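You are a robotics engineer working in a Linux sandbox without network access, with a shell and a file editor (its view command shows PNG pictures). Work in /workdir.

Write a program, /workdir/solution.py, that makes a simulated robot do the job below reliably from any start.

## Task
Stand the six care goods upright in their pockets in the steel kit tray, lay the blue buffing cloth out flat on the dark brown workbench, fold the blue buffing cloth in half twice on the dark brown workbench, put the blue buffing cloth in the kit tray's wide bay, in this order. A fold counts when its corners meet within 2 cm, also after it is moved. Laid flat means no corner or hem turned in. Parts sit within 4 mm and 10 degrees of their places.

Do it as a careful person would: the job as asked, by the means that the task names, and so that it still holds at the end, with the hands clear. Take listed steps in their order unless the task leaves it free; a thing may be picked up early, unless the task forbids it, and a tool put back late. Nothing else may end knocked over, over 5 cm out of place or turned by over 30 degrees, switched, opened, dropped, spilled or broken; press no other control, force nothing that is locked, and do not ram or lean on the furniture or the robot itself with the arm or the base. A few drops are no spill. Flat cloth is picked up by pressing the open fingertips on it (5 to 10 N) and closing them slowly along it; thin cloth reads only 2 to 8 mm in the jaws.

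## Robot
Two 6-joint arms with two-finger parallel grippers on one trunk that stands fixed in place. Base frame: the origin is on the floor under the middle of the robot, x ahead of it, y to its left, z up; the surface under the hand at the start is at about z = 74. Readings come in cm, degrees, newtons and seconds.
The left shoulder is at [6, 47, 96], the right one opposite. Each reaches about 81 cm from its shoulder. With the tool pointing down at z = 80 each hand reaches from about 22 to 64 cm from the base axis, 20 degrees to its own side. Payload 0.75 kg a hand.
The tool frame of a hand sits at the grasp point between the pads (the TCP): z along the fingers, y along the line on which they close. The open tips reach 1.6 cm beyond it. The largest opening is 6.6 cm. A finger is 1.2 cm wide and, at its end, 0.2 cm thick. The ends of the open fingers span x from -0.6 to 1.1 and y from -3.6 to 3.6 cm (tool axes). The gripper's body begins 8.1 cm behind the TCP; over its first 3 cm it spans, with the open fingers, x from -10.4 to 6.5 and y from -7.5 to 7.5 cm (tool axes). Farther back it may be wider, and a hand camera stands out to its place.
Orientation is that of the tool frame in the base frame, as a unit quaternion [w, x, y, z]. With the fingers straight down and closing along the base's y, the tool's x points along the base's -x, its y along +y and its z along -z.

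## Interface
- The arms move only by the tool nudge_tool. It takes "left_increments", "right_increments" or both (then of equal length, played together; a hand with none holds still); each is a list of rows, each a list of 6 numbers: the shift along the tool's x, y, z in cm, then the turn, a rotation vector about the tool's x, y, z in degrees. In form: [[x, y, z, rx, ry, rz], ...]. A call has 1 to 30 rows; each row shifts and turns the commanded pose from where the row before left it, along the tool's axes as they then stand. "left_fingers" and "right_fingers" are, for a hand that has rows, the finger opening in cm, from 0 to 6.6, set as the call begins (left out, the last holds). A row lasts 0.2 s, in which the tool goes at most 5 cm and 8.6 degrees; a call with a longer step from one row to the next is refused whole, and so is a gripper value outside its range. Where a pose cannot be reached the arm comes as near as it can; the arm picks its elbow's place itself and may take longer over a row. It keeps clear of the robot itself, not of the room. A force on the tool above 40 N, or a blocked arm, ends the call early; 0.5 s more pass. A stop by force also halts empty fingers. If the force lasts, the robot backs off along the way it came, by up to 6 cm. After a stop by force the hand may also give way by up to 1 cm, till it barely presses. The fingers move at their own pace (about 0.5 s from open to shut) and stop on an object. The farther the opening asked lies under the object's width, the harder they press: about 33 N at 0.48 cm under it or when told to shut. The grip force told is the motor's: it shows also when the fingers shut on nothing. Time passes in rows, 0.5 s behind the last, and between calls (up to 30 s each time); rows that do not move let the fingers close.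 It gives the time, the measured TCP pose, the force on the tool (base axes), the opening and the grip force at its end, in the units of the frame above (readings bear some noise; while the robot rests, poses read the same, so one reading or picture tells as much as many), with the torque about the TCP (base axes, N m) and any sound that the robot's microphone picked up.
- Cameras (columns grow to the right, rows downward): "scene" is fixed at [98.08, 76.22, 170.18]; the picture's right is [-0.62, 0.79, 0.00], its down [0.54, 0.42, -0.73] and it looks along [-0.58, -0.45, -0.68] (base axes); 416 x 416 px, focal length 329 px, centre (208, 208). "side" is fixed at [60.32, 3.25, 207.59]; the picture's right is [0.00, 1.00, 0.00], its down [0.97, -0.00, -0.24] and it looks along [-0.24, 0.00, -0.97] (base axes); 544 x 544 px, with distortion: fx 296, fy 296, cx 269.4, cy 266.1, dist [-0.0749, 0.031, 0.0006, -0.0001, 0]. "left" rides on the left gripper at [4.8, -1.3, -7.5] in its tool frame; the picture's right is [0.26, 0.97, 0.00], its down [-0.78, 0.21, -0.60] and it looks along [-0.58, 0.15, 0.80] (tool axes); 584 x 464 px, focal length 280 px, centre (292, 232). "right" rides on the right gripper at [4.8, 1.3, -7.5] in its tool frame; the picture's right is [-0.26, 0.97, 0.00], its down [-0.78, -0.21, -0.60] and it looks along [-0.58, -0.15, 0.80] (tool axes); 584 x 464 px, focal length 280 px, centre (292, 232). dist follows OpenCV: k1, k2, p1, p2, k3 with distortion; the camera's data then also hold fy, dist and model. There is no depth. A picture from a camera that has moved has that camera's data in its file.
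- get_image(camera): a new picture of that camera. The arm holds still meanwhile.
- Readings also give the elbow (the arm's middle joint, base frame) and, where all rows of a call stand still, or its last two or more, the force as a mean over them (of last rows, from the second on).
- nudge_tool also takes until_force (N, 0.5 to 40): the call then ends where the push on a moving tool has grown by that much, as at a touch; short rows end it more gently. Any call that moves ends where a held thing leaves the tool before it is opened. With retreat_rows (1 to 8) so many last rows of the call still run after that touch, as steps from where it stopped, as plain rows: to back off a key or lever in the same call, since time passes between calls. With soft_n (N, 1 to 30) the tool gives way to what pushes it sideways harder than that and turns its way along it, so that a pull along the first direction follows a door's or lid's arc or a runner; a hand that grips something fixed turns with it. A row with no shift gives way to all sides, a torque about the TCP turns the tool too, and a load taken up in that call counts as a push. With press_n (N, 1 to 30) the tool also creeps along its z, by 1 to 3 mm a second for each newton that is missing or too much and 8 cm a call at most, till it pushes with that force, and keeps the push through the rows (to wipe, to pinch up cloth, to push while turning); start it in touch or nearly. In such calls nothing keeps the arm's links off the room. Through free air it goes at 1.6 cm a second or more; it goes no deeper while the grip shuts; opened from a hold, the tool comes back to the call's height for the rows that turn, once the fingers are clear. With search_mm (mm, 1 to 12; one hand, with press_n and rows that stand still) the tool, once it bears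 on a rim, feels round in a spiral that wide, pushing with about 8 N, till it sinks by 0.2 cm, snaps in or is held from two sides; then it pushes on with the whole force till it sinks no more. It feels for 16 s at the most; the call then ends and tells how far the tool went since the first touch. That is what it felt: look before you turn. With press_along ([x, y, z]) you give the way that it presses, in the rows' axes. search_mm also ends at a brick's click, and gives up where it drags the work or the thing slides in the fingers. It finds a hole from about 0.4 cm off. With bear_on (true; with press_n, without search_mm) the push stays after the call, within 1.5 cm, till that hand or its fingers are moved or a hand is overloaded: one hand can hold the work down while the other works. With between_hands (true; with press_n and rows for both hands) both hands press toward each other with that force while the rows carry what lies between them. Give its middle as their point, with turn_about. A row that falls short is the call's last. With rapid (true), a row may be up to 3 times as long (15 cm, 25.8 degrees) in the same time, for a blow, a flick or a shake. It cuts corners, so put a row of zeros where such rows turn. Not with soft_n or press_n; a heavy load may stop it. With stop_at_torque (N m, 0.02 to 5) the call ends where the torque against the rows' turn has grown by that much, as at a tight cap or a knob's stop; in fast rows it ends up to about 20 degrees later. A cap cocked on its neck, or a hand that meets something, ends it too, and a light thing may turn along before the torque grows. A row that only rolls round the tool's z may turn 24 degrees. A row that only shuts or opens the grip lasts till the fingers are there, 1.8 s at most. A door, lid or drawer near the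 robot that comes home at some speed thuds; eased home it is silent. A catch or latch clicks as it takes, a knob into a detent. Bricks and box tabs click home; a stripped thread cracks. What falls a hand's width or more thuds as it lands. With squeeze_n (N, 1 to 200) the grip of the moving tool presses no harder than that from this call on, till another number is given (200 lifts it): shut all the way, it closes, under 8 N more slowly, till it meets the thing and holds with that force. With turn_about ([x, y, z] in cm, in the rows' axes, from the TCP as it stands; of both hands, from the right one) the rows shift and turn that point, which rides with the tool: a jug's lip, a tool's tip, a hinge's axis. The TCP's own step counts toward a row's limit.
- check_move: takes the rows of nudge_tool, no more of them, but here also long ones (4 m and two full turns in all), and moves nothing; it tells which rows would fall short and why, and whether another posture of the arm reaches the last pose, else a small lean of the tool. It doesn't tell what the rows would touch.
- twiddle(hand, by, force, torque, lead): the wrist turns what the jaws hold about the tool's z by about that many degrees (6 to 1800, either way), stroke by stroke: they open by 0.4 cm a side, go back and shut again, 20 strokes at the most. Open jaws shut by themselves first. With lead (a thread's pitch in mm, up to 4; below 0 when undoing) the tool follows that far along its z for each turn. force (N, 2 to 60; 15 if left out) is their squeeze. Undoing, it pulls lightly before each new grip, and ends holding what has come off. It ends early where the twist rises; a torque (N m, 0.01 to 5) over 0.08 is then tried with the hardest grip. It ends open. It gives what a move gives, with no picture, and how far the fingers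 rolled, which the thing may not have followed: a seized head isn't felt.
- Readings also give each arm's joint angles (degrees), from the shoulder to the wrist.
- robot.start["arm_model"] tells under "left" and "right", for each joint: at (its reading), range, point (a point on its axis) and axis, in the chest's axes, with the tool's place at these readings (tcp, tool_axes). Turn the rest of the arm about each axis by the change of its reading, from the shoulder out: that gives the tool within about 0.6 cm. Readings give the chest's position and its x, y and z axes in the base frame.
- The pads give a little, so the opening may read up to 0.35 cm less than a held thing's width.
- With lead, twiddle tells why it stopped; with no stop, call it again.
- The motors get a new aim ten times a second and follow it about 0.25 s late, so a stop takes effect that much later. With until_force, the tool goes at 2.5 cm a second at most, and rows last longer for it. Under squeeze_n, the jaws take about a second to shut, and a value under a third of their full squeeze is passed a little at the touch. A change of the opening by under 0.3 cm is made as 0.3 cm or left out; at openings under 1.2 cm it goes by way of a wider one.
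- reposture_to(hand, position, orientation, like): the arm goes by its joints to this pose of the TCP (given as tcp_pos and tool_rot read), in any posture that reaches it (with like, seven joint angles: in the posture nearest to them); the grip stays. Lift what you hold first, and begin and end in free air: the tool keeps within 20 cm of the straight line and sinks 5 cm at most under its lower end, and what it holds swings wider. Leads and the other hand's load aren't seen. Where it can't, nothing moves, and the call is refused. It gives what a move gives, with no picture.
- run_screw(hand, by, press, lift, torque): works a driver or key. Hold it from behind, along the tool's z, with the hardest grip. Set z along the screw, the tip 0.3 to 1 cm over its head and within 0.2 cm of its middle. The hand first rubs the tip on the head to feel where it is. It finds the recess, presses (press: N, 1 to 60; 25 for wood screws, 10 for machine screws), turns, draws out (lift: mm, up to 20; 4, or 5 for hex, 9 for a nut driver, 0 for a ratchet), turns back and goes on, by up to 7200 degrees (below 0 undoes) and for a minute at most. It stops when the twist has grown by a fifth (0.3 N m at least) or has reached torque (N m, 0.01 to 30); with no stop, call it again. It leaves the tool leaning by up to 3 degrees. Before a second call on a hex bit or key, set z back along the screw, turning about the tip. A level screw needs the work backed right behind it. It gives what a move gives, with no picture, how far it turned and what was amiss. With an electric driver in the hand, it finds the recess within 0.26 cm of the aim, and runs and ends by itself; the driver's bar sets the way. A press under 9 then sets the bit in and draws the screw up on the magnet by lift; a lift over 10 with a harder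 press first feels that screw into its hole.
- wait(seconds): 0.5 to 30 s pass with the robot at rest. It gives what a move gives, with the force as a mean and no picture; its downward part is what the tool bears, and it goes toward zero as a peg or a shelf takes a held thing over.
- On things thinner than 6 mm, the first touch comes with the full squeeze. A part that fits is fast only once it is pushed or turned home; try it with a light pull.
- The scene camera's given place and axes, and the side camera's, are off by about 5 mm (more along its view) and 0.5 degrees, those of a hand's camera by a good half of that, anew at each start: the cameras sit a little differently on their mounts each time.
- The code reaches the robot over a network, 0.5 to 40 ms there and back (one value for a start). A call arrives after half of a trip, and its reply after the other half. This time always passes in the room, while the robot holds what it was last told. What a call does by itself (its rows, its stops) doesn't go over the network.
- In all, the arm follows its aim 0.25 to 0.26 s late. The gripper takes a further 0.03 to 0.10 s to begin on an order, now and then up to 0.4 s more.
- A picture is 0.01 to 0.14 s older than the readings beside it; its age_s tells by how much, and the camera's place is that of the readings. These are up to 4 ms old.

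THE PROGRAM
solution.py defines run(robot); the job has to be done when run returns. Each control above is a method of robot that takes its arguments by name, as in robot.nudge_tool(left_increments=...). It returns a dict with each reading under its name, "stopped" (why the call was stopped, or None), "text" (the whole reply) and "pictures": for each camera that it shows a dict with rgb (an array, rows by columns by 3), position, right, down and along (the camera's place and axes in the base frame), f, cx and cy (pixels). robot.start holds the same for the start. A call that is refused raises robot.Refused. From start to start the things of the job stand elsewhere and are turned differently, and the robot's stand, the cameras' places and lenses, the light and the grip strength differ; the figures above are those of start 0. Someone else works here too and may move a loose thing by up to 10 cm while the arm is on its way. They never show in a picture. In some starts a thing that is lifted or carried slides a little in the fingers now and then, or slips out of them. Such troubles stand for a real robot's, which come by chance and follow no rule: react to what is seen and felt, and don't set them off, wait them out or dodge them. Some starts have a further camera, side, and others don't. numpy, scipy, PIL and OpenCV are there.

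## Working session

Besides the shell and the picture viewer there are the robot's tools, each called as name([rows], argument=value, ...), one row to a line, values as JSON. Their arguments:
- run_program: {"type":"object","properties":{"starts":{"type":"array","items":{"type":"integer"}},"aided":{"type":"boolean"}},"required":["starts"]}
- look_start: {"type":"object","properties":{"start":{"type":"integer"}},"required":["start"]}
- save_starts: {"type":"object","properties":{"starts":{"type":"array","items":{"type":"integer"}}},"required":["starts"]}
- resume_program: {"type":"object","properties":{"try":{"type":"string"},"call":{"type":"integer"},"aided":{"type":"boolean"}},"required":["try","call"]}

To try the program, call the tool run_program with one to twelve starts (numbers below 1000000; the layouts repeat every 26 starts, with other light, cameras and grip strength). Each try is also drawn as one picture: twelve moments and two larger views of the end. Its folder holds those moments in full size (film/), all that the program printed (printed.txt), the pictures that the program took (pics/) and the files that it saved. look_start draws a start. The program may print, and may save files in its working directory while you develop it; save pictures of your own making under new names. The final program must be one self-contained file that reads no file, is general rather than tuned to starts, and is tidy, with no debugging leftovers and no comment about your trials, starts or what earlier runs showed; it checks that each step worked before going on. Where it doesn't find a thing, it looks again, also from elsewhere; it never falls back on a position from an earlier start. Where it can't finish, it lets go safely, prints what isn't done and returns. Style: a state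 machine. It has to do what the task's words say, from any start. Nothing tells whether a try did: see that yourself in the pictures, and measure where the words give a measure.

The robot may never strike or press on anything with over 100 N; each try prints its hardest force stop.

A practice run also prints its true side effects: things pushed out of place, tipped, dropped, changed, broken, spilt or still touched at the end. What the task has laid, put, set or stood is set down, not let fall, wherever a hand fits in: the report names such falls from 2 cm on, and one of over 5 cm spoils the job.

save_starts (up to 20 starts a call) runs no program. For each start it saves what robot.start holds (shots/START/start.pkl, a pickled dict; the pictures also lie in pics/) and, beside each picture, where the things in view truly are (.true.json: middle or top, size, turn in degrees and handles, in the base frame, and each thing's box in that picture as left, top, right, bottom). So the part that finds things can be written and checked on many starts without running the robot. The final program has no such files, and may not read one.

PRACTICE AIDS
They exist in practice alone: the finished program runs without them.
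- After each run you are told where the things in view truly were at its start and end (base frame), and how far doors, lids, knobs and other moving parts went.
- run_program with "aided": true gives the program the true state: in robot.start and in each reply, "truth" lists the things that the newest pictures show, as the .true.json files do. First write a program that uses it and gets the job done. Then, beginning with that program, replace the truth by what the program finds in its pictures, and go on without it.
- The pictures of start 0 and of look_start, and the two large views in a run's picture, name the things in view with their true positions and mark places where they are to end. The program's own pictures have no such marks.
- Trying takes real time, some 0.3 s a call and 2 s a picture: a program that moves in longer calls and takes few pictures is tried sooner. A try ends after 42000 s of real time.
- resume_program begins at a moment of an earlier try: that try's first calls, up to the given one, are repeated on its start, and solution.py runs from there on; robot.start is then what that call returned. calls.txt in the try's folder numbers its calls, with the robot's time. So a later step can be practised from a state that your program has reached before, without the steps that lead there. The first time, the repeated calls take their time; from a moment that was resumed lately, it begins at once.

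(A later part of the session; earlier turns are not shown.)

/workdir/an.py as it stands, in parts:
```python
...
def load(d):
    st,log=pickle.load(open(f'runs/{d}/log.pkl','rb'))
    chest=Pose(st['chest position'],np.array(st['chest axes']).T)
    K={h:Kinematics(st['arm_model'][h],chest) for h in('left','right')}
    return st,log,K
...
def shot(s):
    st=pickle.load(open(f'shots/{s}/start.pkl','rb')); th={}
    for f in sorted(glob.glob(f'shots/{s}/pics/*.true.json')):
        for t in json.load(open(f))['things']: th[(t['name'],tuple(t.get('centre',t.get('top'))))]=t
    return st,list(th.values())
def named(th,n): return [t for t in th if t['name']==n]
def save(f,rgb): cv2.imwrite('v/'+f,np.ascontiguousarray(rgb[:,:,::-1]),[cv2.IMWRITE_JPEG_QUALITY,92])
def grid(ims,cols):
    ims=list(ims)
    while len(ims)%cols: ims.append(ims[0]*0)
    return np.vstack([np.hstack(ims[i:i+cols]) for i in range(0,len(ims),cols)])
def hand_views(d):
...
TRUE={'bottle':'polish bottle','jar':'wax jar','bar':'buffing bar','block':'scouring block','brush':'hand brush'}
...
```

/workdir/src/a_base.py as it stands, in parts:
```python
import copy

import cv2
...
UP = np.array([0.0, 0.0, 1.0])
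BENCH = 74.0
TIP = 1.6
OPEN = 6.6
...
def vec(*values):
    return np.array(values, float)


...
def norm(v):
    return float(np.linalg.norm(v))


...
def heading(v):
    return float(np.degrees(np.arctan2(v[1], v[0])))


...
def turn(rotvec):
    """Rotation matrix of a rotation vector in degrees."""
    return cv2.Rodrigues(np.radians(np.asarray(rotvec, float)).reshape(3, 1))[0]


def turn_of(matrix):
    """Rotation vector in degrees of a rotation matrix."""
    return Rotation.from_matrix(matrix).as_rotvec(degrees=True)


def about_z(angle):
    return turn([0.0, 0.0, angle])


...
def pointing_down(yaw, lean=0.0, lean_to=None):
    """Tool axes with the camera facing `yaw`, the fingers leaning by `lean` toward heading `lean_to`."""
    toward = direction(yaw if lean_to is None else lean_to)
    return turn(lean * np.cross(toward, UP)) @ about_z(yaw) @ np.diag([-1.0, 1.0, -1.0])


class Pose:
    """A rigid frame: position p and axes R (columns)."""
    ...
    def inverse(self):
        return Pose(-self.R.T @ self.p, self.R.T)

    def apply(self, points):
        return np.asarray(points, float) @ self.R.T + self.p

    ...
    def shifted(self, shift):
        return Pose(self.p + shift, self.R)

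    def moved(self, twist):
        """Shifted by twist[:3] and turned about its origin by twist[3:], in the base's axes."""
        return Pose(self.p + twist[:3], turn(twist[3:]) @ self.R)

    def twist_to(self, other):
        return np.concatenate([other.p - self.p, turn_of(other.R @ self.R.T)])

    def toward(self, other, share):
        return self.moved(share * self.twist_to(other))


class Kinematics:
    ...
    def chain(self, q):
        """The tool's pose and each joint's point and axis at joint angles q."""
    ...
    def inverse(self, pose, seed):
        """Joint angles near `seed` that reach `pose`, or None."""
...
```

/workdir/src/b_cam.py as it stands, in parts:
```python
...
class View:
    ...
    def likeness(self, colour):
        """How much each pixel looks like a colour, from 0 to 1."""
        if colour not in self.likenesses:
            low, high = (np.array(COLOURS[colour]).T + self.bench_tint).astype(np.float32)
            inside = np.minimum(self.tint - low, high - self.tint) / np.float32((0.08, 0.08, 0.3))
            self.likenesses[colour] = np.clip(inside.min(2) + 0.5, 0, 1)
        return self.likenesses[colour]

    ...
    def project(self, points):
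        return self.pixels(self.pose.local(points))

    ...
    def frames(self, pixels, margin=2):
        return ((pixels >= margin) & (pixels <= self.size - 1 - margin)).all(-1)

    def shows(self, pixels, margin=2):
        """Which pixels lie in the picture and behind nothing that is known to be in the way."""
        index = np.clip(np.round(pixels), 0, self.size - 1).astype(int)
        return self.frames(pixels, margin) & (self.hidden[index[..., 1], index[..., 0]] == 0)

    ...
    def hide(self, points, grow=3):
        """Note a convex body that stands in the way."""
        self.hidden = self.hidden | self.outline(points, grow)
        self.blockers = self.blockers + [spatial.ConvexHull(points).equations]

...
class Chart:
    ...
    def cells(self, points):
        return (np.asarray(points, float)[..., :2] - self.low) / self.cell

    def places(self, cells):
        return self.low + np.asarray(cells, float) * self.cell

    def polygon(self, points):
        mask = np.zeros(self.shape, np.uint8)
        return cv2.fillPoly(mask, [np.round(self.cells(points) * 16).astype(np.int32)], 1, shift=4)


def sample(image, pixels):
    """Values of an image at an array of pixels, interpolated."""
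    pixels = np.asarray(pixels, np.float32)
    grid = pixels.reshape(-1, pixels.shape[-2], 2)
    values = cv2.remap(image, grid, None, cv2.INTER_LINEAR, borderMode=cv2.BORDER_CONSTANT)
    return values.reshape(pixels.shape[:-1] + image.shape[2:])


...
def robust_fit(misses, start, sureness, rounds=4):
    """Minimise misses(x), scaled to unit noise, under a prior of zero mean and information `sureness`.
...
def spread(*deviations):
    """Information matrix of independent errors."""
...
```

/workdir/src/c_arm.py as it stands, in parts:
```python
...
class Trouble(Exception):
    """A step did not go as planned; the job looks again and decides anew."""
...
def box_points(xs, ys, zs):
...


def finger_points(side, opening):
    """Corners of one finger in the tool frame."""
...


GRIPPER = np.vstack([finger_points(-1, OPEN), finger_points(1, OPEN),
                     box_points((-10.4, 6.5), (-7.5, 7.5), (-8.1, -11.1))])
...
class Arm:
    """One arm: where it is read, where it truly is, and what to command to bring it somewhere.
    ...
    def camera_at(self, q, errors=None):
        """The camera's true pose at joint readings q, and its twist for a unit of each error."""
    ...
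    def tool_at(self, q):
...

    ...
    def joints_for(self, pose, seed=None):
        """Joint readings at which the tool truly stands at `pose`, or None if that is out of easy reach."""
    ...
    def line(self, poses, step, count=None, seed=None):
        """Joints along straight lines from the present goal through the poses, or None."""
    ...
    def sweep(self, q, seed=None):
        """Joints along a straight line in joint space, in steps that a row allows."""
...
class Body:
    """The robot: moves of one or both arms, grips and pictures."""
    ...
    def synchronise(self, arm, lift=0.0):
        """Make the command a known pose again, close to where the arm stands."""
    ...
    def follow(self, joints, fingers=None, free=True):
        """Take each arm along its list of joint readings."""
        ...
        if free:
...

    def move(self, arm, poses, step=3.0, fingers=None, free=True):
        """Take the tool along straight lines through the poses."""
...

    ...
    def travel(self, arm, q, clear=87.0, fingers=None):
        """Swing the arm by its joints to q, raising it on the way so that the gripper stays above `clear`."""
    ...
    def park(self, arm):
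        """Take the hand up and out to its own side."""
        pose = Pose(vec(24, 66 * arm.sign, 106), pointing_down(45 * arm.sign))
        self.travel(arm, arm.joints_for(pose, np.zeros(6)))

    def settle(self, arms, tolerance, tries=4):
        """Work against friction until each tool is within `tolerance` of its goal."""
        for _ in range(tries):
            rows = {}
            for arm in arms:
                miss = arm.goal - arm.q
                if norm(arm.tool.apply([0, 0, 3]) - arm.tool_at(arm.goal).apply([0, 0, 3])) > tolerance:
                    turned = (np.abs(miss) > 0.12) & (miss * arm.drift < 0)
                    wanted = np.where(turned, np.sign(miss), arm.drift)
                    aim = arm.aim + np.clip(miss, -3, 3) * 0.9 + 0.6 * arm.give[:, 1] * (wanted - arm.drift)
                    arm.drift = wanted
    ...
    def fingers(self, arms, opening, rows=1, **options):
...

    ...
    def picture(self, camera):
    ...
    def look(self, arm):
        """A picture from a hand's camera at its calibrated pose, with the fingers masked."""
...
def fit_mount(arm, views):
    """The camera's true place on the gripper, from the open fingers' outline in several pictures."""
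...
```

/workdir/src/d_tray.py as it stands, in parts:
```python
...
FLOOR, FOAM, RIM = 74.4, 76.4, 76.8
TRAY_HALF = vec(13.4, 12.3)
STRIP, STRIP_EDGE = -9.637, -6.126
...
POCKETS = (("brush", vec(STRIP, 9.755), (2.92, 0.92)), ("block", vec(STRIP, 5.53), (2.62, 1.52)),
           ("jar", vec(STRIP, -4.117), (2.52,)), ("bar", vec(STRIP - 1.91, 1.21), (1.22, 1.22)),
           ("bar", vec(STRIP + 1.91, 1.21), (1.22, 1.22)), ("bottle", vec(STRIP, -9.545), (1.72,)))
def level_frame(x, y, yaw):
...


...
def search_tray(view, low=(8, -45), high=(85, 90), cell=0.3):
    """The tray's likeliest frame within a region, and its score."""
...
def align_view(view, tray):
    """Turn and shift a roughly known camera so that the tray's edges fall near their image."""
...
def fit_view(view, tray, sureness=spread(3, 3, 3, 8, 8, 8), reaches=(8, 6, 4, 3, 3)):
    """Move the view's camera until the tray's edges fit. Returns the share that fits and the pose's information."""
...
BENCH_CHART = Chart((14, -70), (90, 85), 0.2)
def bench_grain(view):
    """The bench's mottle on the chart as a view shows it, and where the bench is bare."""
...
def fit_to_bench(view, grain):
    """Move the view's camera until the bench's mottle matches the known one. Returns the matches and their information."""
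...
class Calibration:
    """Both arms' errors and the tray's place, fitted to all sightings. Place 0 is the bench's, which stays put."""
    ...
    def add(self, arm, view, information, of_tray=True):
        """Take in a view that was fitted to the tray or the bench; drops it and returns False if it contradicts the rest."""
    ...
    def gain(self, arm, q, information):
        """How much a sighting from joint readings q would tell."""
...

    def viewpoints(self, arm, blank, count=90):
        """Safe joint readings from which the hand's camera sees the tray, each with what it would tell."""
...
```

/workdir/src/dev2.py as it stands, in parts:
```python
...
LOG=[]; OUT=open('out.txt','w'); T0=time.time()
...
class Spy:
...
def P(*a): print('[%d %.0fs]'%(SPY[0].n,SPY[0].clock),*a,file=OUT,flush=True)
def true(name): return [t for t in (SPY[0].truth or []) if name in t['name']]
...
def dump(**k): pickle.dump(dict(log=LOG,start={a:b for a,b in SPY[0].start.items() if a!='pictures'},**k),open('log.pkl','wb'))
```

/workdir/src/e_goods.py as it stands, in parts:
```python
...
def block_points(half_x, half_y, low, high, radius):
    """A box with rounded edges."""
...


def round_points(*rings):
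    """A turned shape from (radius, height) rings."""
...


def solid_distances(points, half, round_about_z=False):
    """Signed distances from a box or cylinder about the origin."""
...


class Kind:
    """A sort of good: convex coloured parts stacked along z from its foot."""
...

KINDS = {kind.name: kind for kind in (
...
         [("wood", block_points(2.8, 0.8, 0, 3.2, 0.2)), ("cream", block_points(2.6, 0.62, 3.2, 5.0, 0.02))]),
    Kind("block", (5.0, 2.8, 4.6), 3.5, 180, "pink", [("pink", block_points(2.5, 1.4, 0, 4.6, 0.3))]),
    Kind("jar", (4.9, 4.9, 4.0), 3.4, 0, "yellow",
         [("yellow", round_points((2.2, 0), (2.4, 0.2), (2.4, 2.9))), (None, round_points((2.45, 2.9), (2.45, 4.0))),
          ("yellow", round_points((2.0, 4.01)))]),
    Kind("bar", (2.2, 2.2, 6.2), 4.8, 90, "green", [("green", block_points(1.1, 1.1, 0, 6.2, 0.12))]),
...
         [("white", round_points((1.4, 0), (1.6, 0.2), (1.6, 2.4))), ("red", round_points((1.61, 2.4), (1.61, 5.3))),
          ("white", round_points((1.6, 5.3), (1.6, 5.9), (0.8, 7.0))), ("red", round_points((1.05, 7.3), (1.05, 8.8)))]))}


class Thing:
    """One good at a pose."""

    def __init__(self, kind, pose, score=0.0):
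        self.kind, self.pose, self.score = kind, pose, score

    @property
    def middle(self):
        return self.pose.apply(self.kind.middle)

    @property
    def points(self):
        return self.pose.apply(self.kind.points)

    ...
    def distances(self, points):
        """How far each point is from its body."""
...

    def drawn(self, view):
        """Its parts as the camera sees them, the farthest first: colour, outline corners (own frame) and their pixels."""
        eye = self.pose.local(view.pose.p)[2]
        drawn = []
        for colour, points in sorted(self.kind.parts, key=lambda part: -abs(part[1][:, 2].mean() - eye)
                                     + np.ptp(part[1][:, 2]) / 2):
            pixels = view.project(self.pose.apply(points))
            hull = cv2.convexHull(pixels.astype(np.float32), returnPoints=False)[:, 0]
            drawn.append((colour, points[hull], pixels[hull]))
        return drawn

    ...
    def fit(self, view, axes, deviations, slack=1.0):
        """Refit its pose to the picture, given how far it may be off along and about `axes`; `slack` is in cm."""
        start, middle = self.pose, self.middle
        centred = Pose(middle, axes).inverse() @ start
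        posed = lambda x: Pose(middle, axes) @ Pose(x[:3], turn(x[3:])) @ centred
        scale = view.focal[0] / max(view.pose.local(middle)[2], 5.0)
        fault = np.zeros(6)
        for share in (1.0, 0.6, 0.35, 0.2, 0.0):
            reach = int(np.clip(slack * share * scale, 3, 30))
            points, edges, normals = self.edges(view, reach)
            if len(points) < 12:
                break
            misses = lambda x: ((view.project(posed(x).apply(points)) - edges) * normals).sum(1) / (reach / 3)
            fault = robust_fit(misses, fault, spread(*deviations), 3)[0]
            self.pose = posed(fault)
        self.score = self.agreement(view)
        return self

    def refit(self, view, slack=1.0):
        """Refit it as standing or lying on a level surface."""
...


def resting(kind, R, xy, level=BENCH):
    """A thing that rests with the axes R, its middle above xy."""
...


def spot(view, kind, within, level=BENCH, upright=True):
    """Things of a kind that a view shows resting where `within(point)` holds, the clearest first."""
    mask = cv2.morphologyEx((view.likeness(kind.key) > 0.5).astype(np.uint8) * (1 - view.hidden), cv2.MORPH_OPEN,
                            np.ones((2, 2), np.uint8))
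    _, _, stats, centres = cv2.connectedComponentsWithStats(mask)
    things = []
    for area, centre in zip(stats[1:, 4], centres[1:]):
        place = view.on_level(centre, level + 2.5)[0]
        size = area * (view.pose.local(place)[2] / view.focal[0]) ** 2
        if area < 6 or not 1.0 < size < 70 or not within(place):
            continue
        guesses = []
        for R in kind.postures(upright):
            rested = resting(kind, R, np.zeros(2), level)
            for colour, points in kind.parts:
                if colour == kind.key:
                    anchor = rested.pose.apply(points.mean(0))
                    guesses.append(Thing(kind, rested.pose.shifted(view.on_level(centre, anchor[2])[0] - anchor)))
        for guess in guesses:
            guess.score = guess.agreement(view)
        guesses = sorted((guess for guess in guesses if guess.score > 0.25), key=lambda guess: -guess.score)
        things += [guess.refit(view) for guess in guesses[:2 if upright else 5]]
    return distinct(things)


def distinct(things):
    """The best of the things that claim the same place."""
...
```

```bash
cd /workdir && python3 - <<'E'
s=open('src/e_goods.py').read()
a=s.index('KINDS = {');b=s.index('class Thing')
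s=s[:a]+'''KINDS = {kind.name: kind for kind in (
    Kind("brush", (5.6, 1.6, 5.0), 3.3, 180, "cream",
         [("wood", block_points(2.8, 0.8, 0, 3.5, 0.25)), ("cream", block_points(2.55, 0.62, 3.5, 5.0, 0.02))]),
    Kind("block", (5.0, 2.8, 4.6), 3.4, 180, "pink", [("pink", block_points(2.5, 1.4, 0, 4.6, 0.35))]),
    Kind("jar", (4.9, 4.9, 4.0), 3.35, 0, "yellow",
         [("yellow", round_points((2.31, 0), (2.41, 0.1), (2.41, 2.9))), (None, round_points((2.45, 2.9), (2.45, 3.98))),
          ("yellow", round_points((2.0, 4.0)))]),
    Kind("bar", (2.2, 2.2, 6.2), 4.7, 90, "green", [("green", block_points(1.1, 1.1, 0, 6.2, 0.2))]),
    Kind("bottle", (3.2, 3.2, 8.8), 4.4, 0, "red",
         [("white", round_points((1.3, 0), (1.51, 0.09), (1.6, 0.3), (1.6, 2.6))),
          ("red", round_points((1.6, 2.6), (1.6, 5.6))), ("white", round_points((1.6, 5.6), (1.6, 6.15), (0.8, 7.1))),
          ("red", round_points((1.07, 7.3), (1.07, 8.7), (0.97, 8.8)))]))}


'''+s[b:]
s=s.replace('''    """One good at a pose."""

    def __init__(self, kind, pose, score=0.0):
        self.kind, self.pose, self.score = kind, pose, score
''','''    """One good at a pose; `pocket` is the number of the pocket that it stands in, if any."""

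    def __init__(self, kind, pose, pocket=None):
        self.kind, self.pose, self.pocket = kind, pose, pocket
        self.score = self.sharpness = 0.0
''')
s=s.replace('''            pixels = view.project(self.pose.apply(points))
            hull''','''            if self.pocket is not None:
                points = np.maximum(points, (-9, -9, FOAM - FLOOR))
            pixels = view.project(self.pose.apply(points))
            hull''')
s=s.replace('''            if len(points) < 12:
                break
''','''            self.sharpness = 0.0
            if len(points) < 12:
                break
''').replace('''            fault = robust_fit(misses, fault, spread(*deviations), 3)[0]
''','''            fault, miss, _ = robust_fit(misses, fault, spread(*deviations), 3)
            self.sharpness = float((np.abs(miss) < 1.5).mean())
''')
s=s.replace('''def spot(view, kind, within, level=BENCH, upright=True):
    """Things of a kind that a view shows resting where `within(point)` holds, the clearest first."""''','''def spot(view, kind, within, level=BENCH, upright=True):
    """Things of a kind that a view shows resting on a level where `within(point)` holds, the clearest first."""''')
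open('src/e_goods.py','w').write(s)
s=open('src/b_cam.py').read()
s=s.replace('''           "wood":''','''           "orange": ((0.31, 0.62), (-0.7, -0.22), (-9, 9)),
           "wood":''')
open('src/b_cam.py','w').write(s)
E
cat > src/f_plan.py <<'E'


# ---------------------------------------------------------------- what stands where, and how to move it

PAD = vec(0.35, 0.0, 0.6)
BIN_TOP, HEAP_TOP = 86.0, 80.0
PLATE_FRONT, PLATE_TOP = 19.0, 92.0


def gripper_cloud(opening):
    """Points all over the gripper and the wrist, in the tool frame."""
    parts = [box_points(np.linspace(-10.4, 6.5, 12), np.linspace(-7.5, 7.5, 11), (-8.1,)),
             box_points((-10.4, 6.5), np.linspace(-7.5, 7.5, 11), (-9.6, -11.1)),
             round_points(*[(4.5, z) for z in (-14, -17, -20, -23)])[::3]]
    for side in (-1, 1):
        sections = finger_points(side, opening).reshape(3, 4, 3)
        for a, b in zip(sections, sections[1:]):
            corners = np.linspace(a, b, 8)
            parts += [corners.reshape(-1, 3), ((corners[:, :2] + corners[:, 2:]) / 2).reshape(-1, 3)]
    return np.vstack(parts)


def distance_chart(mask):
    """For each cell of the bench's chart, the distance in cm to the nearest cell of the mask."""
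    return np.minimum(cv2.distanceTransform((~mask).astype(np.uint8), cv2.DIST_L2, 3) * BENCH_CHART.cell, 99)


def on_chart(chart, points):
    """Values of a chart of the bench under the points."""
    index = np.clip(np.round(BENCH_CHART.cells(points)), 0, np.array(BENCH_CHART.shape[::-1]) - 1).astype(int)
    return chart[index[..., 1], index[..., 0]]


class World:
    """What is known to stand on the bench."""

    def __init__(self, tray):
        self.tray = tray
        self.things = []
        self.bare = np.zeros(BENCH_CHART.shape, bool)
        self.to_bin = self.to_cloth = distance_chart(self.bare)

    def chart(self, views):
        """Note where the bench is bare, and where the bin and the cloth are."""
        self.bare = np.any([bench_grain(view)[1] > 0 for view in views], axis=0)
        points = BENCH_CHART.points(BENCH)

        def covered_by(colour):
            seen = np.any([(sample(view.likeness(colour), view.project(points)) > 0.5) & view.shows(view.project(points))
                           for view in views], axis=0)
            return cv2.morphologyEx((seen & ~self.bare).astype(np.uint8), cv2.MORPH_OPEN, np.ones((7, 7), np.uint8)) > 0

        self.to_bin = distance_chart(covered_by("orange")) - 2.5
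        self.to_cloth = distance_chart(covered_by("blue") & (ndimage.binary_fill_holes(
            cv2.morphologyEx(self.bare.astype(np.uint8), cv2.MORPH_CLOSE, np.ones((25, 25), np.uint8)))))

    def level_at(self, point):
        """The height of the surface under a point."""
        x, y, _ = self.tray.local(point)
        return BENCH if abs(x) > TRAY_HALF[0] or abs(y) > TRAY_HALF[1] else FOAM if x < STRIP_EDGE else FLOOR

    def pocket_pose(self, number, yaw=0.0):
        return Pose(np.append(POCKETS[number][1], FLOOR), about_z(yaw))

    def in_pocket(self, number):
        return Thing(KINDS[POCKETS[number][0]], self.tray @ self.pocket_pose(number), number)

    def gaps(self, points, without=None):
        """The least distance of the points from each thing that is in the way."""
        local = self.tray.local(points)
        walls = np.maximum(np.abs((np.abs(local[:, :2]) - TRAY_HALF + 0.2).max(1)) - 0.2, local[:, 2] - RIM)
        foam = solid_distances(local - vec(STRIP, 0, BENCH), vec(3.55, 12, FOAM - BENCH))
        gaps = [points[:, 2] - BENCH, walls, foam, np.maximum(points[:, 0] - PLATE_FRONT, points[:, 2] - PLATE_TOP),
                np.maximum(on_chart(self.to_bin, points), points[:, 2] - BIN_TOP),
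                np.maximum(on_chart(self.to_cloth, points), points[:, 2] - HEAP_TOP) + 0.3]
        return np.array([gap.min() for gap in gaps + [t.distances(points) for t in self.things if t is not without]])

    def carrying_path(self, start, end, cloud, without):
        """Poses from start to end, each as low as lets the cloud pass over everything."""
        twist = start.twist_to(end)
        shares = np.linspace(0, 1, int(max(norm(twist[:3]) / 1.5, norm(twist[3:]) / 8)) + 3)
        poses, rises = [start.toward(end, share) for share in shares], []
        for pose in poses:
            points = pose.apply(cloud)
            rises.append(next((rise for rise in range(14) if self.gaps(points + rise * UP, without).min() > 1.0), 14))
        rises = ndimage.maximum_filter1d(rises, 3)
        steps = np.abs(np.subtract.outer(range(len(poses)), range(len(poses))))
        return [pose.shifted(rise * UP) for pose, rise in zip(poses, (rises - 1.2 * steps).max(1))]


class Transfer:
    """One way to move a thing: with which arm and grasp (the tool in the thing's frame), and where to."""

    def __init__(self, arm, thing, grasp, width, lean):
        self.arm, self.thing, self.grasp, self.width, self.lean = arm, thing, grasp, width, lean
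        self.wide, self.loose = min(OPEN, width + 2.6), min(OPEN, width + 0.8)
        self.target = self.pocket = self.joints = None
        self.cost = 0.0

    def standoff(self, tool):
        """The tool drawn back until its fingertips are clear of the thing."""
        reach = -(self.grasp.local(self.thing.kind.points)[:, 2]).min()
        return tool.shifted(-(reach + TIP + 1.5) * tool.R[:, 2])

    def station(self, world, pose, opening):
        """Joints and cost of holding the thing at a pose, or None where the hand cannot come or does not fit."""
        tool = pose @ self.grasp
        q = self.arm.joints_for(tool, np.zeros(6))
        if q is None or abs(q[5]) > 160 or any(self.arm.joints_for(other, q) is None
                                               for other in (self.standoff(tool), tool.shifted(7 * UP))):
            return None
        cloud = gripper_cloud(opening)
        gaps = world.gaps(np.vstack([tool.toward(self.standoff(tool), share).apply(cloud) for share in (0, 0.5, 1)]),
                          self.thing)
        if gaps.min() < 0.12:
            return None
        return q, 3 * (np.maximum(1.3 - gaps, 0) ** 2).sum() + 0.05 * max(35 - q[2], 0) + 0.05 * max(25 - q[4], 0)

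    def path(self, world, start, end, held):
        cloud = np.vstack([gripper_cloud(self.width), held.apply(self.thing.kind.points[::2])])
        return world.carrying_path(start, end, cloud, self.thing)

    def to(self, world, target, pocket=None):
        """This transfer ending at a target pose, or None."""
        station = self.station(world, target, self.loose if pocket is not None else self.wide)
        if station is None:
            return None
        transfer = copy.copy(self)
        transfer.target, transfer.pocket = target, pocket
        transfer.cost += station[1] + norm(turn_of(target.R @ self.thing.pose.R.T)) / 150
        return transfer

    def passable(self, world):
        start, end = ((pose @ self.grasp).shifted(3.2 * UP) for pose in (self.thing.pose, self.target))
        return self.arm.line(self.path(world, start, end, self.grasp.inverse()), 3.0, seed=self.joints) is not None


def grasps(world, arm, thing, leans):
    """The transfers that can take a thing up as it stands or lies, the easiest first."""
    kind, axes = thing.kind, thing.pose.R
    if not kind.symmetry and abs(axes[2, 2]) > 0.7:
        closings = [(yaw, kind.size[0]) for yaw in range(0, 360, 20)]
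    else:
        level = [(np.cross(axes[:, 2], UP), kind.size[0])] if not kind.symmetry else \
            [(axes[:, i], kind.size[i]) for i in (0, 1) if abs(axes[2, i]) < 0.4]
        closings = [(heading(axis) + side, width) for axis, width in level for side in (-90, 90)]
    pad = thing.pose.apply(kind.grip * UP) if thing.upright else thing.middle
    pad[2] = max(pad[2], thing.points[:, 2].min() + 1.6)
    found = []
    for yaw, width in closings:
        for lean in leans:
            R = pointing_down(yaw, lean)
            transfer = Transfer(arm, thing, thing.pose.inverse() @ Pose(pad - R @ PAD, R), width, lean)
            station = transfer.station(world, thing.pose, transfer.wide)
            if station is not None:
                transfer.joints = station[0]
                transfer.cost = station[1] + abs(lean) / 12 + 3.0 * (width > 5.2) + abs(station[0][5]) / 200
                found.append(transfer)
    return sorted(found, key=lambda transfer: transfer.cost)


def cheapest(world, transfers):
    ranked = sorted((transfer for transfer in transfers if transfer), key=lambda transfer: transfer.cost)
    return next((transfer for transfer in ranked[:12] if transfer.passable(world)), None)


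def plan_stowing(world, arm, thing):
    """A transfer that takes a standing thing straight to a free pocket of its kind, or None."""
    taken = [other.pocket for other in world.things if other is not thing]
    pockets = [n for n, pocket in enumerate(POCKETS) if pocket[0] == thing.kind.name and n not in taken]
    if not thing.upright:
        return None
    return cheapest(world, [grasp.to(world, world.tray @ world.pocket_pose(n, yaw), n)
                            for grasp in grasps(world, arm, thing, (0, 10, 20))[:8] for n in pockets
                            for yaw in range(0, 360, thing.kind.symmetry or 45)])


def plan_staging(world, arms, thing):
    """A transfer that stands a thing on the bench where the left hand takes it more easily, or None."""
    home = arms[0].shoulder[:2]
    roomy = distance_chart(~ndimage.binary_closing(world.bare, iterations=4))
    spots = []
    for xy in box_points(np.arange(28, 70, 3.0), np.arange(-25, 72, 3.0), (0,))[:, :2]:
        room = min(world.gaps(np.append(xy, BENCH + 2)[None], thing)[1:].min(), on_chart(roomy, xy) + 2)
        if room > 6 and norm(xy - thing.middle[:2]) > 2:
            reach = norm(xy - home)
            spots.append((max(reach - 53, 0) + max(28 - reach, 0) + 0.5 * max(10 - room, 0)
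                          + norm(xy - thing.middle[:2]) / 15, xy))
    spots.sort(key=lambda spot: spot[0])
    postures = [about_z(yaw) @ (np.eye(3) if thing.pose.R[2, 2] > -0.5 else turn((0, 90, 0))) for yaw in range(0, 360, 30)]
    options = []
    for arm in arms:
        reachable = [(cost, xy) for cost, xy in spots if norm(xy - arm.shoulder[:2]) < 72][:30:5]
        for grasp in grasps(world, arm, thing, (0, 15, 30, 45, 55, 62, -30, -45))[:4 if thing.upright else 12]:
            for cost, xy in reachable:
                for R in postures:
                    transfer = grasp.to(world, resting(thing.kind, R, xy).pose)
                    if transfer:
                        transfer.cost += cost + abs(np.degrees(np.arccos(-(transfer.target @ grasp.grasp).R[2, 2]))) / 30
                        options.append(transfer)
    return cheapest(world, options)
E
cat > src/h_job.py <<'E'


# ---------------------------------------------------------------- the job

SQUEEZE = 22
# x, y, z, heading of the camera, lean
SURVEY_POSES = ((42, 20, 106, -25, 20), (40, 50, 106, 10, 20), (40, 8, 108, -90, 10), (34, 8, 108, -150, -15))
MORE_SURVEY_POSES = ((50, 35, 104, 0, 10), (36, 50, 106, -90, 0), (40, 20, 106, 90, 0), (36, 30, 106, 180, -10))
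RIGHT_POSES = ((40, -12, 104, 45, 0), (36, -25, 102, -40, -10), (40, -14, 102, 140, 0), (44, -4, 100, 30, 30),
               (34, -18, 106, -110, 0))


class Job:
    """The state machine. Each state is a method that returns the next one."""

    def __init__(self, robot):
        self.body = Body(robot)
        self.left, self.right = self.body.arms
        self.calibration = self.world = self.grain = None
        self.transfer = self.held = None
        self.attempts = collections.Counter()

    def run(self):
        state = self.wake
        while state:
            try:
                state = state()
            except Trouble as trouble:
                state = self.recover(state, trouble)

    def attempt(self, what, limit):
        """Count a try at something; false once it has been tried too often."""
        self.attempts[what] += 1
        return self.attempts[what] <= limit

    def visit(self, arm, x, y, z, yaw, lean):
        """Look from a pose high above the bench; None if it is out of reach."""
        q = arm.joints_for(Pose([x, y, z], pointing_down(yaw, lean)), np.zeros(6))
        if q is None:
            return None
        self.body.travel(arm, q, fingers=OPEN)
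        return self.body.look(arm)

    # getting to know the bench and the arms

    def wake(self):
        for arm in self.body.arms:
            self.body.synchronise(arm)
        return self.find_tray

    def find_tray(self):
        for arm in self.body.arms:
            self.body.park(arm)
        score, tray = max((search_tray(self.body.picture(camera)) for camera in self.body.fixed_cameras),
                          key=lambda found: found[0])
        self.calibration, self.world = Calibration(self.body.arms, tray), World(tray)
        return self.calibrate_left

    def calibrate_left(self):
        arm, calibration = self.left, self.calibration
        views = [self.body.look(arm)]
        options = calibration.viewpoints(arm, views[0])
        good = 0
        while good < 5 and options:
            q, _ = options.pop(int(np.argmax([calibration.gain(arm, *option) for option in options])))
            self.body.travel(arm, q, fingers=OPEN)
            views.append(self.body.look(arm))
            align_view(views[-1], calibration.tray)
            share, information = fit_view(views[-1], calibration.tray)
            good += share > 0.7 and calibration.add(arm, views[-1], information)
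            if len(views) > good + 3:
                raise Trouble("the tray is not where it was seen")
        arm.mount = fit_mount(arm, views)
        self.world.tray = calibration.tray
        return self.survey

    def calibrate_right(self):
        arm = self.right
        self.body.park(self.left)
        views = [view for view in (self.visit(arm, *pose) for pose in RIGHT_POSES) if view]
        good = 0
        for view in views:
            view.pose = arm.camera_at(view.q)[0]
            matches, information = fit_to_bench(view, self.grain)
            good += matches >= 12 and self.calibration.add(arm, view, information, of_tray=False)
        if good < 3:
            raise Trouble("the right hand's camera does not know the bench again")
        arm.mount = fit_mount(arm, views)
        self.body.park(arm)
        return self.choose

    # the goods

    def sight_tray(self, arm, view):
        """Fit a hand's view to the tray, following the tray if it has been moved. True if it was found."""
        read = view.pose
        for thing in self.world.things:
            if thing.pocket is not None or self.transfer is None or thing is not self.transfer.thing:
                view.hide(thing.points, 4)
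        share, _ = fit_view(view, self.world.tray, spread(0.3, 0.3, 0.3, 0.5, 0.5, 0.5), (12, 8, 5, 3, 3))
        P('  tray share %.2f' % share, read.twist_to(view.pose))
        return share > 0.6

    def things_in(self, views, kind, upright=True):
        """All that the views show of a kind outside the pockets."""
        found = []
        for level in (BENCH, FLOOR, FOAM):
            within = lambda p: 16 < p[0] < 88 and -60 < p[1] < 84 and self.world.level_at(p) == level
            for view in views:
                found += spot(view, kind, within, level, upright)
        return found

    def survey(self):
        """Find all the goods, in their pockets or not."""
        world = self.world
        self.transfer = None
        self.body.park(self.right)
        views = [view for view in (self.visit(self.left, *pose) for pose in SURVEY_POSES) if view]
        if self.grain is None:
            grains = [bench_grain(view) for view in views]
            self.grain = sum(grain for grain, _ in grains) / np.maximum(sum(bare for _, bare in grains), 1)
        world.things = []
        for name, kind in KINDS.items():
            pockets = [n for n, pocket in enumerate(POCKETS) if pocket[0] == name]
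            found = [world.in_pocket(n).fit(view, np.eye(3), (0.2, 0.2, 0.1, 0.5, 0.5, 1), 0.5)
                     for n in pockets for view in views if view.frames(view.project(world.in_pocket(n).points)).all()]
            found = [thing for thing in found if thing.score > 0.7]
            loose = self.things_in(views, kind)
            if sum(thing.score > 0.78 for thing in distinct(found + loose)) < len(pockets):
                loose += self.things_in(views, kind, upright=False)
            world.things += [thing for thing in distinct(found + loose) if thing.score > 0.6][:len(pockets)]
        world.chart(views)
        for t in world.things: P(t.kind.name, t.pocket, round(t.score, 2), t.middle, round(heading(t.pose.R[:, 0])), t.upright)
        return self.choose if self.right.mount is not self.right.given_mount else self.calibrate_right

    def choose(self):
        """Pick the next transfer: straight into a pocket if that can be done, else to a better place on the bench."""
        loose = [thing for thing in self.world.things if thing.pocket is None]
        if not loose:
            return self.finish
        loose.sort(key=lambda thing: norm(thing.middle - self.left.shoulder))
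        plans = itertools.chain((plan_stowing(self.world, self.left, thing) for thing in loose),
                                (plan_staging(self.world, self.body.arms, thing) for thing in loose))
        self.transfer = next((plan for plan in plans if plan), None)
        if self.transfer is None or not self.attempt(self.transfer.thing.kind.name, 10):
            raise Trouble("no way is found to move the remaining goods")
        t = self.transfer; P('PLAN', t.thing.kind.name, t.arm.side, 'lean', t.lean, 'width', t.width, 'pocket', t.pocket, t.thing.middle, '->', t.target.p, 'cost %.1f' % t.cost)
        return self.approach

    def approach(self):
        """Bring the open hand over the thing and look at it closely."""
        transfer, body = self.transfer, self.body
        arm, thing = transfer.arm, transfer.thing
        body.park(body.other(arm))
        standoff = transfer.standoff(thing.pose @ transfer.grasp)
        high = standoff.shifted(max(85 - standoff.apply(GRIPPER)[:, 2].min(), 0) * UP)
        body.rise(arm)
        body.travel(arm, arm.joints_for(high, transfer.joints), 85, transfer.wide)
        body.move(arm, [standoff], 2.0)
        view, before = body.look(arm), thing.pose
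        level = thing.points[:, 2].min()
        others = spot(view, thing.kind, lambda p: norm(p - thing.middle) < 4, level, thing.upright)
        thing.refit(view)
        P('  close look %.2f' % thing.score, before.twist_to(thing.pose), [round(o.score, 2) for o in others])
        if others and others[0].score > max(thing.score + 0.03, 0.7):
            thing.pose = others[0].pose
            return self.choose
        if thing.score < 0.65:
            raise Trouble("the %s is not where it was seen" % thing.kind.name)
        return self.grip

    def grip(self):
        transfer, body = self.transfer, self.body
        arm, thing = transfer.arm, transfer.thing
        tool = thing.pose @ transfer.grasp
        body.move(arm, [transfer.standoff(tool), tool], 1.2)
        body.settle([arm], 0.15)
        before = thing.pose
        thing.fit(body.look(arm), np.eye(3), (1, 1, 0.2, 0.3, 0.3, 5 * bool(thing.kind.symmetry) + 0.1), 0.6)
        P('  at grasp %.2f %.2f' % (thing.score, thing.sharpness), before.twist_to(thing.pose), 'tool miss', arm.tool.twist_to(thing.pose @ transfer.grasp))
        if thing.score < 0.5:
            raise Trouble("the %s is not between the fingers" % thing.kind.name)
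        if norm(arm.tool.twist_to(thing.pose @ transfer.grasp)[:3]) > 0.25:
            body.move(arm, [thing.pose @ transfer.grasp], 0.6, free=False)
            body.settle([arm], 0.15)
        body.fingers([arm], 0.0, squeeze_n=SQUEEZE)
        P('  gripped', arm.opening, arm.grip)
        if abs(arm.opening - transfer.width) > 0.6:
            raise Trouble("the fingers did not close on the %s" % thing.kind.name)
        self.held = transfer.grasp.inverse()
        body.move(arm, [arm.tool_at(arm.goal).shifted(3.0 * UP)], 1.0, free=False)
        self.look_at_held(1.0)
        return self.carry

    def look_at_held(self, slack=0.6):
        """Measure how the thing sits in the fingers; returns the view."""
        arm, kind = self.transfer.arm, self.transfer.thing.kind
        view, tool = self.body.look(arm), arm.tool
        thing = Thing(kind, tool @ self.held).fit(view, tool.R, (0.4, 0.1, 0.4, 0.7, 4, 0.7), slack)
        before, self.held = self.held, tool.inverse() @ thing.pose
        LOG[-1]['held'] = (kind.name, thing.pose.p, thing.pose.R)
        P('  held %.2f %.2f' % (thing.score, thing.sharpness), before.twist_to(self.held), arm.opening)
        view.hide(thing.points, 5)
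        return view

    def carry(self):
        transfer = self.transfer
        arm = transfer.arm
        end = (transfer.target @ self.held.inverse()).shifted((3.6 if transfer.pocket is not None else 2.0) * UP)
        self.body.move(arm, transfer.path(self.world, arm.tool_at(arm.goal), end, self.held), 2.2)
        return self.set_down if transfer.pocket is None else self.seat

    def set_down(self):
        transfer, body = self.transfer, self.body
        arm = transfer.arm
        self.look_at_held()
        tool = transfer.target @ self.held.inverse()
        body.move(arm, [tool.shifted(1.0 * UP)], 1.2)
        body.settle([arm], 0.2)
        body.move(arm, [tool.shifted(-0.45 * UP)], 0.4, free=False)
        transfer.thing.pose = resting(transfer.thing.kind, transfer.target.R, (arm.tool @ self.held).apply(transfer.thing.kind.middle)[:2]).pose
        P('  set down', (arm.tool @ self.held).p, arm.force)
        return self.release

    def seat(self):
        """Line the thing up over its pocket by sight and lower it in."""
        transfer, body = self.transfer, self.body
        arm = transfer.arm
        place = self.world.tray.inverse() @ transfer.target
        for tries in range(4):
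            for step in range(7):
                view = self.look_at_held()
                read = view.pose
                if not self.sight_tray(arm, view):
                    raise Trouble("the tray is not where it was seen")
                tray = read @ view.pose.inverse() @ self.world.tray
                miss = (tray.inverse() @ arm.tool @ self.held).twist_to(place)
                P('  miss', miss)
                tool = tray @ place @ self.held.inverse()
                if norm(miss[:2]) < 0.07 and -miss[2] < 2.9:
                    break
                body.move(arm, [tool.shifted(max(2.5, min(-miss[2], 2.5) if norm(miss[:2]) < 0.4 else -miss[2]) * UP)], 0.8, free=False)
                body.settle([arm], 0.05)
            body.move(arm, [tool.shifted(0.7 * UP)], 0.35, free=False)
            miss = (tray.inverse() @ arm.tool @ self.held).twist_to(place)
            P('  DOWN', miss, arm.force)
            if -miss[2] < 1.4:
                body.move(arm, [tool.shifted(-0.25 * UP)], 0.4, free=False)
                P('  HOME', (tray.inverse() @ arm.tool @ self.held).twist_to(place), arm.force)
                self.look_at_held()
                transfer.thing.pose, transfer.thing.pocket = transfer.target, transfer.pocket
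                return self.release
            self.look_at_held()
            body.move(arm, [tool.shifted(2.8 * UP)], 0.6, free=False)
        raise Trouble("the %s does not go into its pocket" % transfer.thing.kind.name)

    def release(self):
        transfer, body = self.transfer, self.body
        arm = transfer.arm
        body.fingers([arm], transfer.wide if transfer.pocket is None else transfer.loose)
        self.held = None
        body.move(arm, [transfer.standoff(arm.tool_at(arm.goal))], 1.2, free=False)
        body.rise(arm)
        body.look(arm)
        P('  TRUE', [(t['centre'], t['yaw'], t['tilt']) for t in true(transfer.thing.kind.name)])
        return self.choose

    def recover(self, state, trouble):
        P('TROUBLE', state.__name__, trouble)
        for arm in self.body.arms:
            self.body.look(arm)
        if self.held is not None or not self.attempt("trouble", 3):
            return None
        for arm in self.body.arms:
            self.body.rise(arm)
        return self.survey

    def finish(self):
        for arm in self.body.arms:
            self.body.rise(arm)
            self.body.park(arm)


def run(robot):
    Job(robot).run()
E
python3 - <<'E'
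s=open('/workdir/src/a_base.py').read()
s=s.replace("import copy\n","import collections\nimport copy\nimport itertools\n")
open('/workdir/src/a_base.py','w').write(s)
s=open('/workdir/src/c_arm.py').read()
s=s.replace('''        pose = Pose(vec(24, 66 * arm.sign, 106), pointing_down(45 * arm.sign))
        self.travel(arm, arm.joints_for(pose, np.zeros(6)))
''','''        pose = Pose(vec(24, 66 * arm.sign, 106), pointing_down(45 * arm.sign))
        if norm(arm.tool.p - pose.p) > 5:
            self.rise(arm)
            self.travel(arm, arm.joints_for(pose, np.zeros(6)))

    def rise(self, arm, clear=85.0):
        """Lift the hand straight up until the whole gripper is above `clear`."""
        tool = arm.tool_at(arm.goal)
        lacking = clear - tool.apply(GRIPPER)[:, 2].min()
        if lacking > 0.5:
            joints = arm.line([tool.shifted(lacking * UP)], 2.5) or arm.sweep(arm.goal - vec(0, lacking * 1.2, 0, 0, 0, 0))
            self.follow({arm: joints}, free=False)
''')
open('/workdir/src/c_arm.py','w').write(s)
E
cat >> src/dev2.py <<'E'
def run(robot):
    robot=Spy(robot); job=Job(robot)
    try: job.run()
    except Exception:
        import traceback; P(traceback.format_exc()); print('EXC')
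    P('real',time.time()-T0)
    dump(tray=job.calibration.places[-1] if job.calibration else None)
E
cat > t.py <<'E'
from an import *
import time
# offline planning check on true layouts
for s in range(26):
    st,th=shot(s); tr=named(th,'steel kit tray')[0]; tb=named(th,'dark brown workbench')[0]['top']; cl=named(th,'blue buffing cloth')[0]
    w=World(level_frame(*tr['centre'][:2],tr['yaw'])); arms=(Arm('left',st),Arm('right',st)); xy=BENCH_CHART.xy-tb[:2]
    bn=(xy[...,0]>9)&(xy[...,1]<3)&(xy[...,1]>-22); cm=BENCH_CHART.polygon(np.array(cl['corners']))>0
    w.bare=(xy[...,0]>-35)&(xy[...,0]<22)&(xy[...,1]<78)&~bn&~cm; w.to_bin=distance_chart(bn)-2.5; w.to_cloth=distance_chart(cm)
    w.things=[resting(KINDS[k],about_z(t['yaw']),np.array(t['centre'][:2])) for k in KINDS for t in named(th,TRUE[k])]
    out=[];t0=time.time()
    for it in range(14):
        loose=sorted([t for t in w.things if t.pocket is None],key=lambda t:norm(t.middle-arms[0].shoulder))
        if not loose: break
        p=next((p for p in itertools.chain((plan_stowing(w,arms[0],t) for t in loose),(plan_staging(w,arms,t) for t in loose)) if p),None)
        if p is None: out.append('FAIL '+str([(t.kind.name,t.middle.round()) for t in loose])); break
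        out.append(f"{p.thing.kind.name}{'' if p.pocket is not None else '*'+p.arm.side[0]}{p.lean}/{p.cost:.0f}"); p.thing.pose,p.thing.pocket=p.target,p.pocket
    print(s,round(time.time()-t0),' '.join(out),flush=True)
E
timeout 560 python3 t.py
```

```text
0 4 block0/3 bar0/0 bar10/2 brush*l45/12 brush0/7 bottle*l30/6 bottle0/0 jar*l45/9 jar0/6
1 3 bottle0/0 brush0/5 bar10/1 bar*l45/10 bar0/0 jar*l-30/7 jar0/6 block*l55/11 block0/6
2 4 bar0/0 bar20/2 block*l45/9 block0/6 jar*l45/9 jar0/6 brush*r30/7 brush0/7 FAIL [('bottle', array([71., 13., 78.]))]
3 3 bar0/0 brush0/5 bar0/0 block10/8 jar20/8 bottle*l30/5 bottle0/0
4 3 block10/4 brush20/12 bar20/2 bottle*l30/7 bottle0/0 bar*l45/8 bar0/1 jar*r30/6 jar0/6
5 5 bar0/0 jar0/4 bar*l30/6 bar0/1 brush*l30/8 brush0/5 bottle*l45/7 bottle0/0 FAIL [('block', array([78., 61., 76.]))]
6 28 bar0/0 brush0/5 bottle*l0/0 bottle*l0/0 bottle*l0/0 bottle*l0/0 bottle*l0/0 bottle*l0/0 bottle*l0/0 bottle*l0/0 bottle*l0/0 bottle*l0/0 bottle*l0/0 bottle*l0/0
7 1 bar0/0 bar0/0 bottle0/3 brush0/5 block10/8 jar20/11
8 3 bar0/1 bar0/0 jar0/6 bottle0/0 block*l30/5 block0/7 brush*l45/10 brush0/7
9 4 bottle0/0 block0/3 bar0/0 brush0/7 jar*l30/6 jar0/5 bar*l55/9 bar0/1
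10 27 jar0/3 bar0/1 bottle*l0/1 bottle*l0/1 bottle*l0/0 bottle*l0/1 bottle*l0/0 bottle*l0/1 bottle*l0/0 bottle*l0/1 bottle*l0/0 bottle*l0/1 bottle*l0/0 bottle*l0/1
11 26 bar0/1 bottle0/0 brush*r15/4 brush*l0/2 brush*l0/1 brush*l0/2 brush*l0/1 brush*l0/2 brush*l0/1 brush*l0/2 brush*l0/1 brush*l0/2 brush*l0/1 brush*l0/2
12 3 jar0/3 bar0/0 bottle10/1 block*l15/2 block0/6 bar*l-45/7 bar0/1 FAIL [('brush', array([75., 37., 76.]))]
13 25 bar0/0 jar20/9 bar20/3 bottle*l0/0 bottle*l0/0 bottle*l0/0 bottle*l0/0 bottle*l0/0 bottle*l0/0 bottle*l0/0 bottle*l0/0 bottle*l0/0 bottle*l0/0 bottle*l0/0
14 22 bottle0/0 bar0/0 bar20/2 block*l15/5 block0/7 brush*l30/6 brush*r0/1 brush*r0/0 brush*r0/1 brush*r0/0 brush*r0/1 brush*r0/0 brush*r0/1 brush*r0/0
15 2 bar0/0 bottle0/0 jar0/5 block20/10 bar20/3 brush*l45/7 brush0/7
16 4 block0/3 bottle0/3 brush*l30/5 brush0/7 bar*r30/5 bar0/0 jar*r15/3 jar0/6 FAIL [('bar', array([73., 18., 77.]))]
17 15 jar0/3 bar0/0 bar0/0 bottle20/2 brush*l30/8 brush*l0/2 brush*l0/1 brush*l0/2 brush*l0/1 brush*l0/2 brush*l0/1 brush*l0/2 brush*l0/1 brush*l0/2
18 4 bottle0/0 brush0/6 bar10/1 bar20/3 block*l-30/8 block0/7 jar*l30/6 jar0/6
19 4 block0/3 brush0/7 bar0/0 bar10/2 bottle*l30/6 bottle0/0 jar*l45/7 jar0/6
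20 4 bottle0/0 brush0/5 bar*l45/8 bar0/0 jar*l30/5 jar0/6 bar*l45/8 bar0/1 FAIL [('block', array([74., 20., 76.]))]
21 4 bottle0/0 bar0/0 bar10/1 brush*l15/6 brush0/5 jar*l30/6 jar0/6 block*l45/8 block0/6
22 19 bar0/0 jar0/5 bar10/1 brush20/8 bottle*l-45/8 bottle*l0/0 bottle*l0/0 bottle*l0/0 bottle*l0/0 bottle*l0/0 bottle*l0/0 bottle*l0/0 bottle*l0/0 bottle*l0/0
23 2 brush0/5 block0/6 jar0/3 bar10/1 bottle20/3 bar*l30/6 bar0/1
24 22 jar0/3 bar0/0 bar*l30/5 bar0/0 brush*r0/3 brush*l0/2 brush*l0/1 brush*l0/2 brush*l0/1 brush*l0/2 brush*l0/1 brush*l0/2 brush*l0/1 brush*l0/2
25 16 bottle0/1 bar0/1 block*l15/4 block*l0/1 block*l0/1 block*l0/1 block*l0/1 block*l0/1 block*l0/1 block*l0/1 block*l0/1 block*l0/1 block*l0/1 block*l0/1
```

```bash
cd /workdir && cat > t.py <<'E'
from an import *
ims=[]
for d in('009_start7','009_start3'):
    L,V=hand_views(d); c=[]
    for v in V[2:16]:
        p=np.array([[17,y,85] for y in range(-30,60,5)],float); ok=v.shows(v.project(p))&(v.pose.local(p)[:,2]>3); c.append((ok.sum(),v))
    c.sort(key=lambda c:-c[0])
    for n,v in c[:3]:
        im=(255*(v.rgb/255.)**0.6).astype(np.uint8)
        for x,z,col in((17,86,(255,0,0)),(17,82,(0,255,0)),(13,86,(0,0,255))):
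            p=np.array([[x,y,z] for y in range(-60,62,4)],float)
            for q in v.project(p)[v.pose.local(p)[:,2]>3]: cv2.circle(im,tuple(np.round(q).astype(int)),2,col,-1)
        cv2.putText(im,str(v.pose.p.round()),(5,20),0,0.6,(255,255,0),2); ims.append(im)
save('a.jpg',grid(ims,3))
st,_=shot(0); print(st['arm_model']['left']['range'])
E
python3 t.py
```

```text
[[-175.0, 175.0], [-104.0, 70.0], [0.0, 0.0], [2.0, 178.0], [-175.0, 175.0], [-105.0, 126.0], [-175.0, 175.0]]
```

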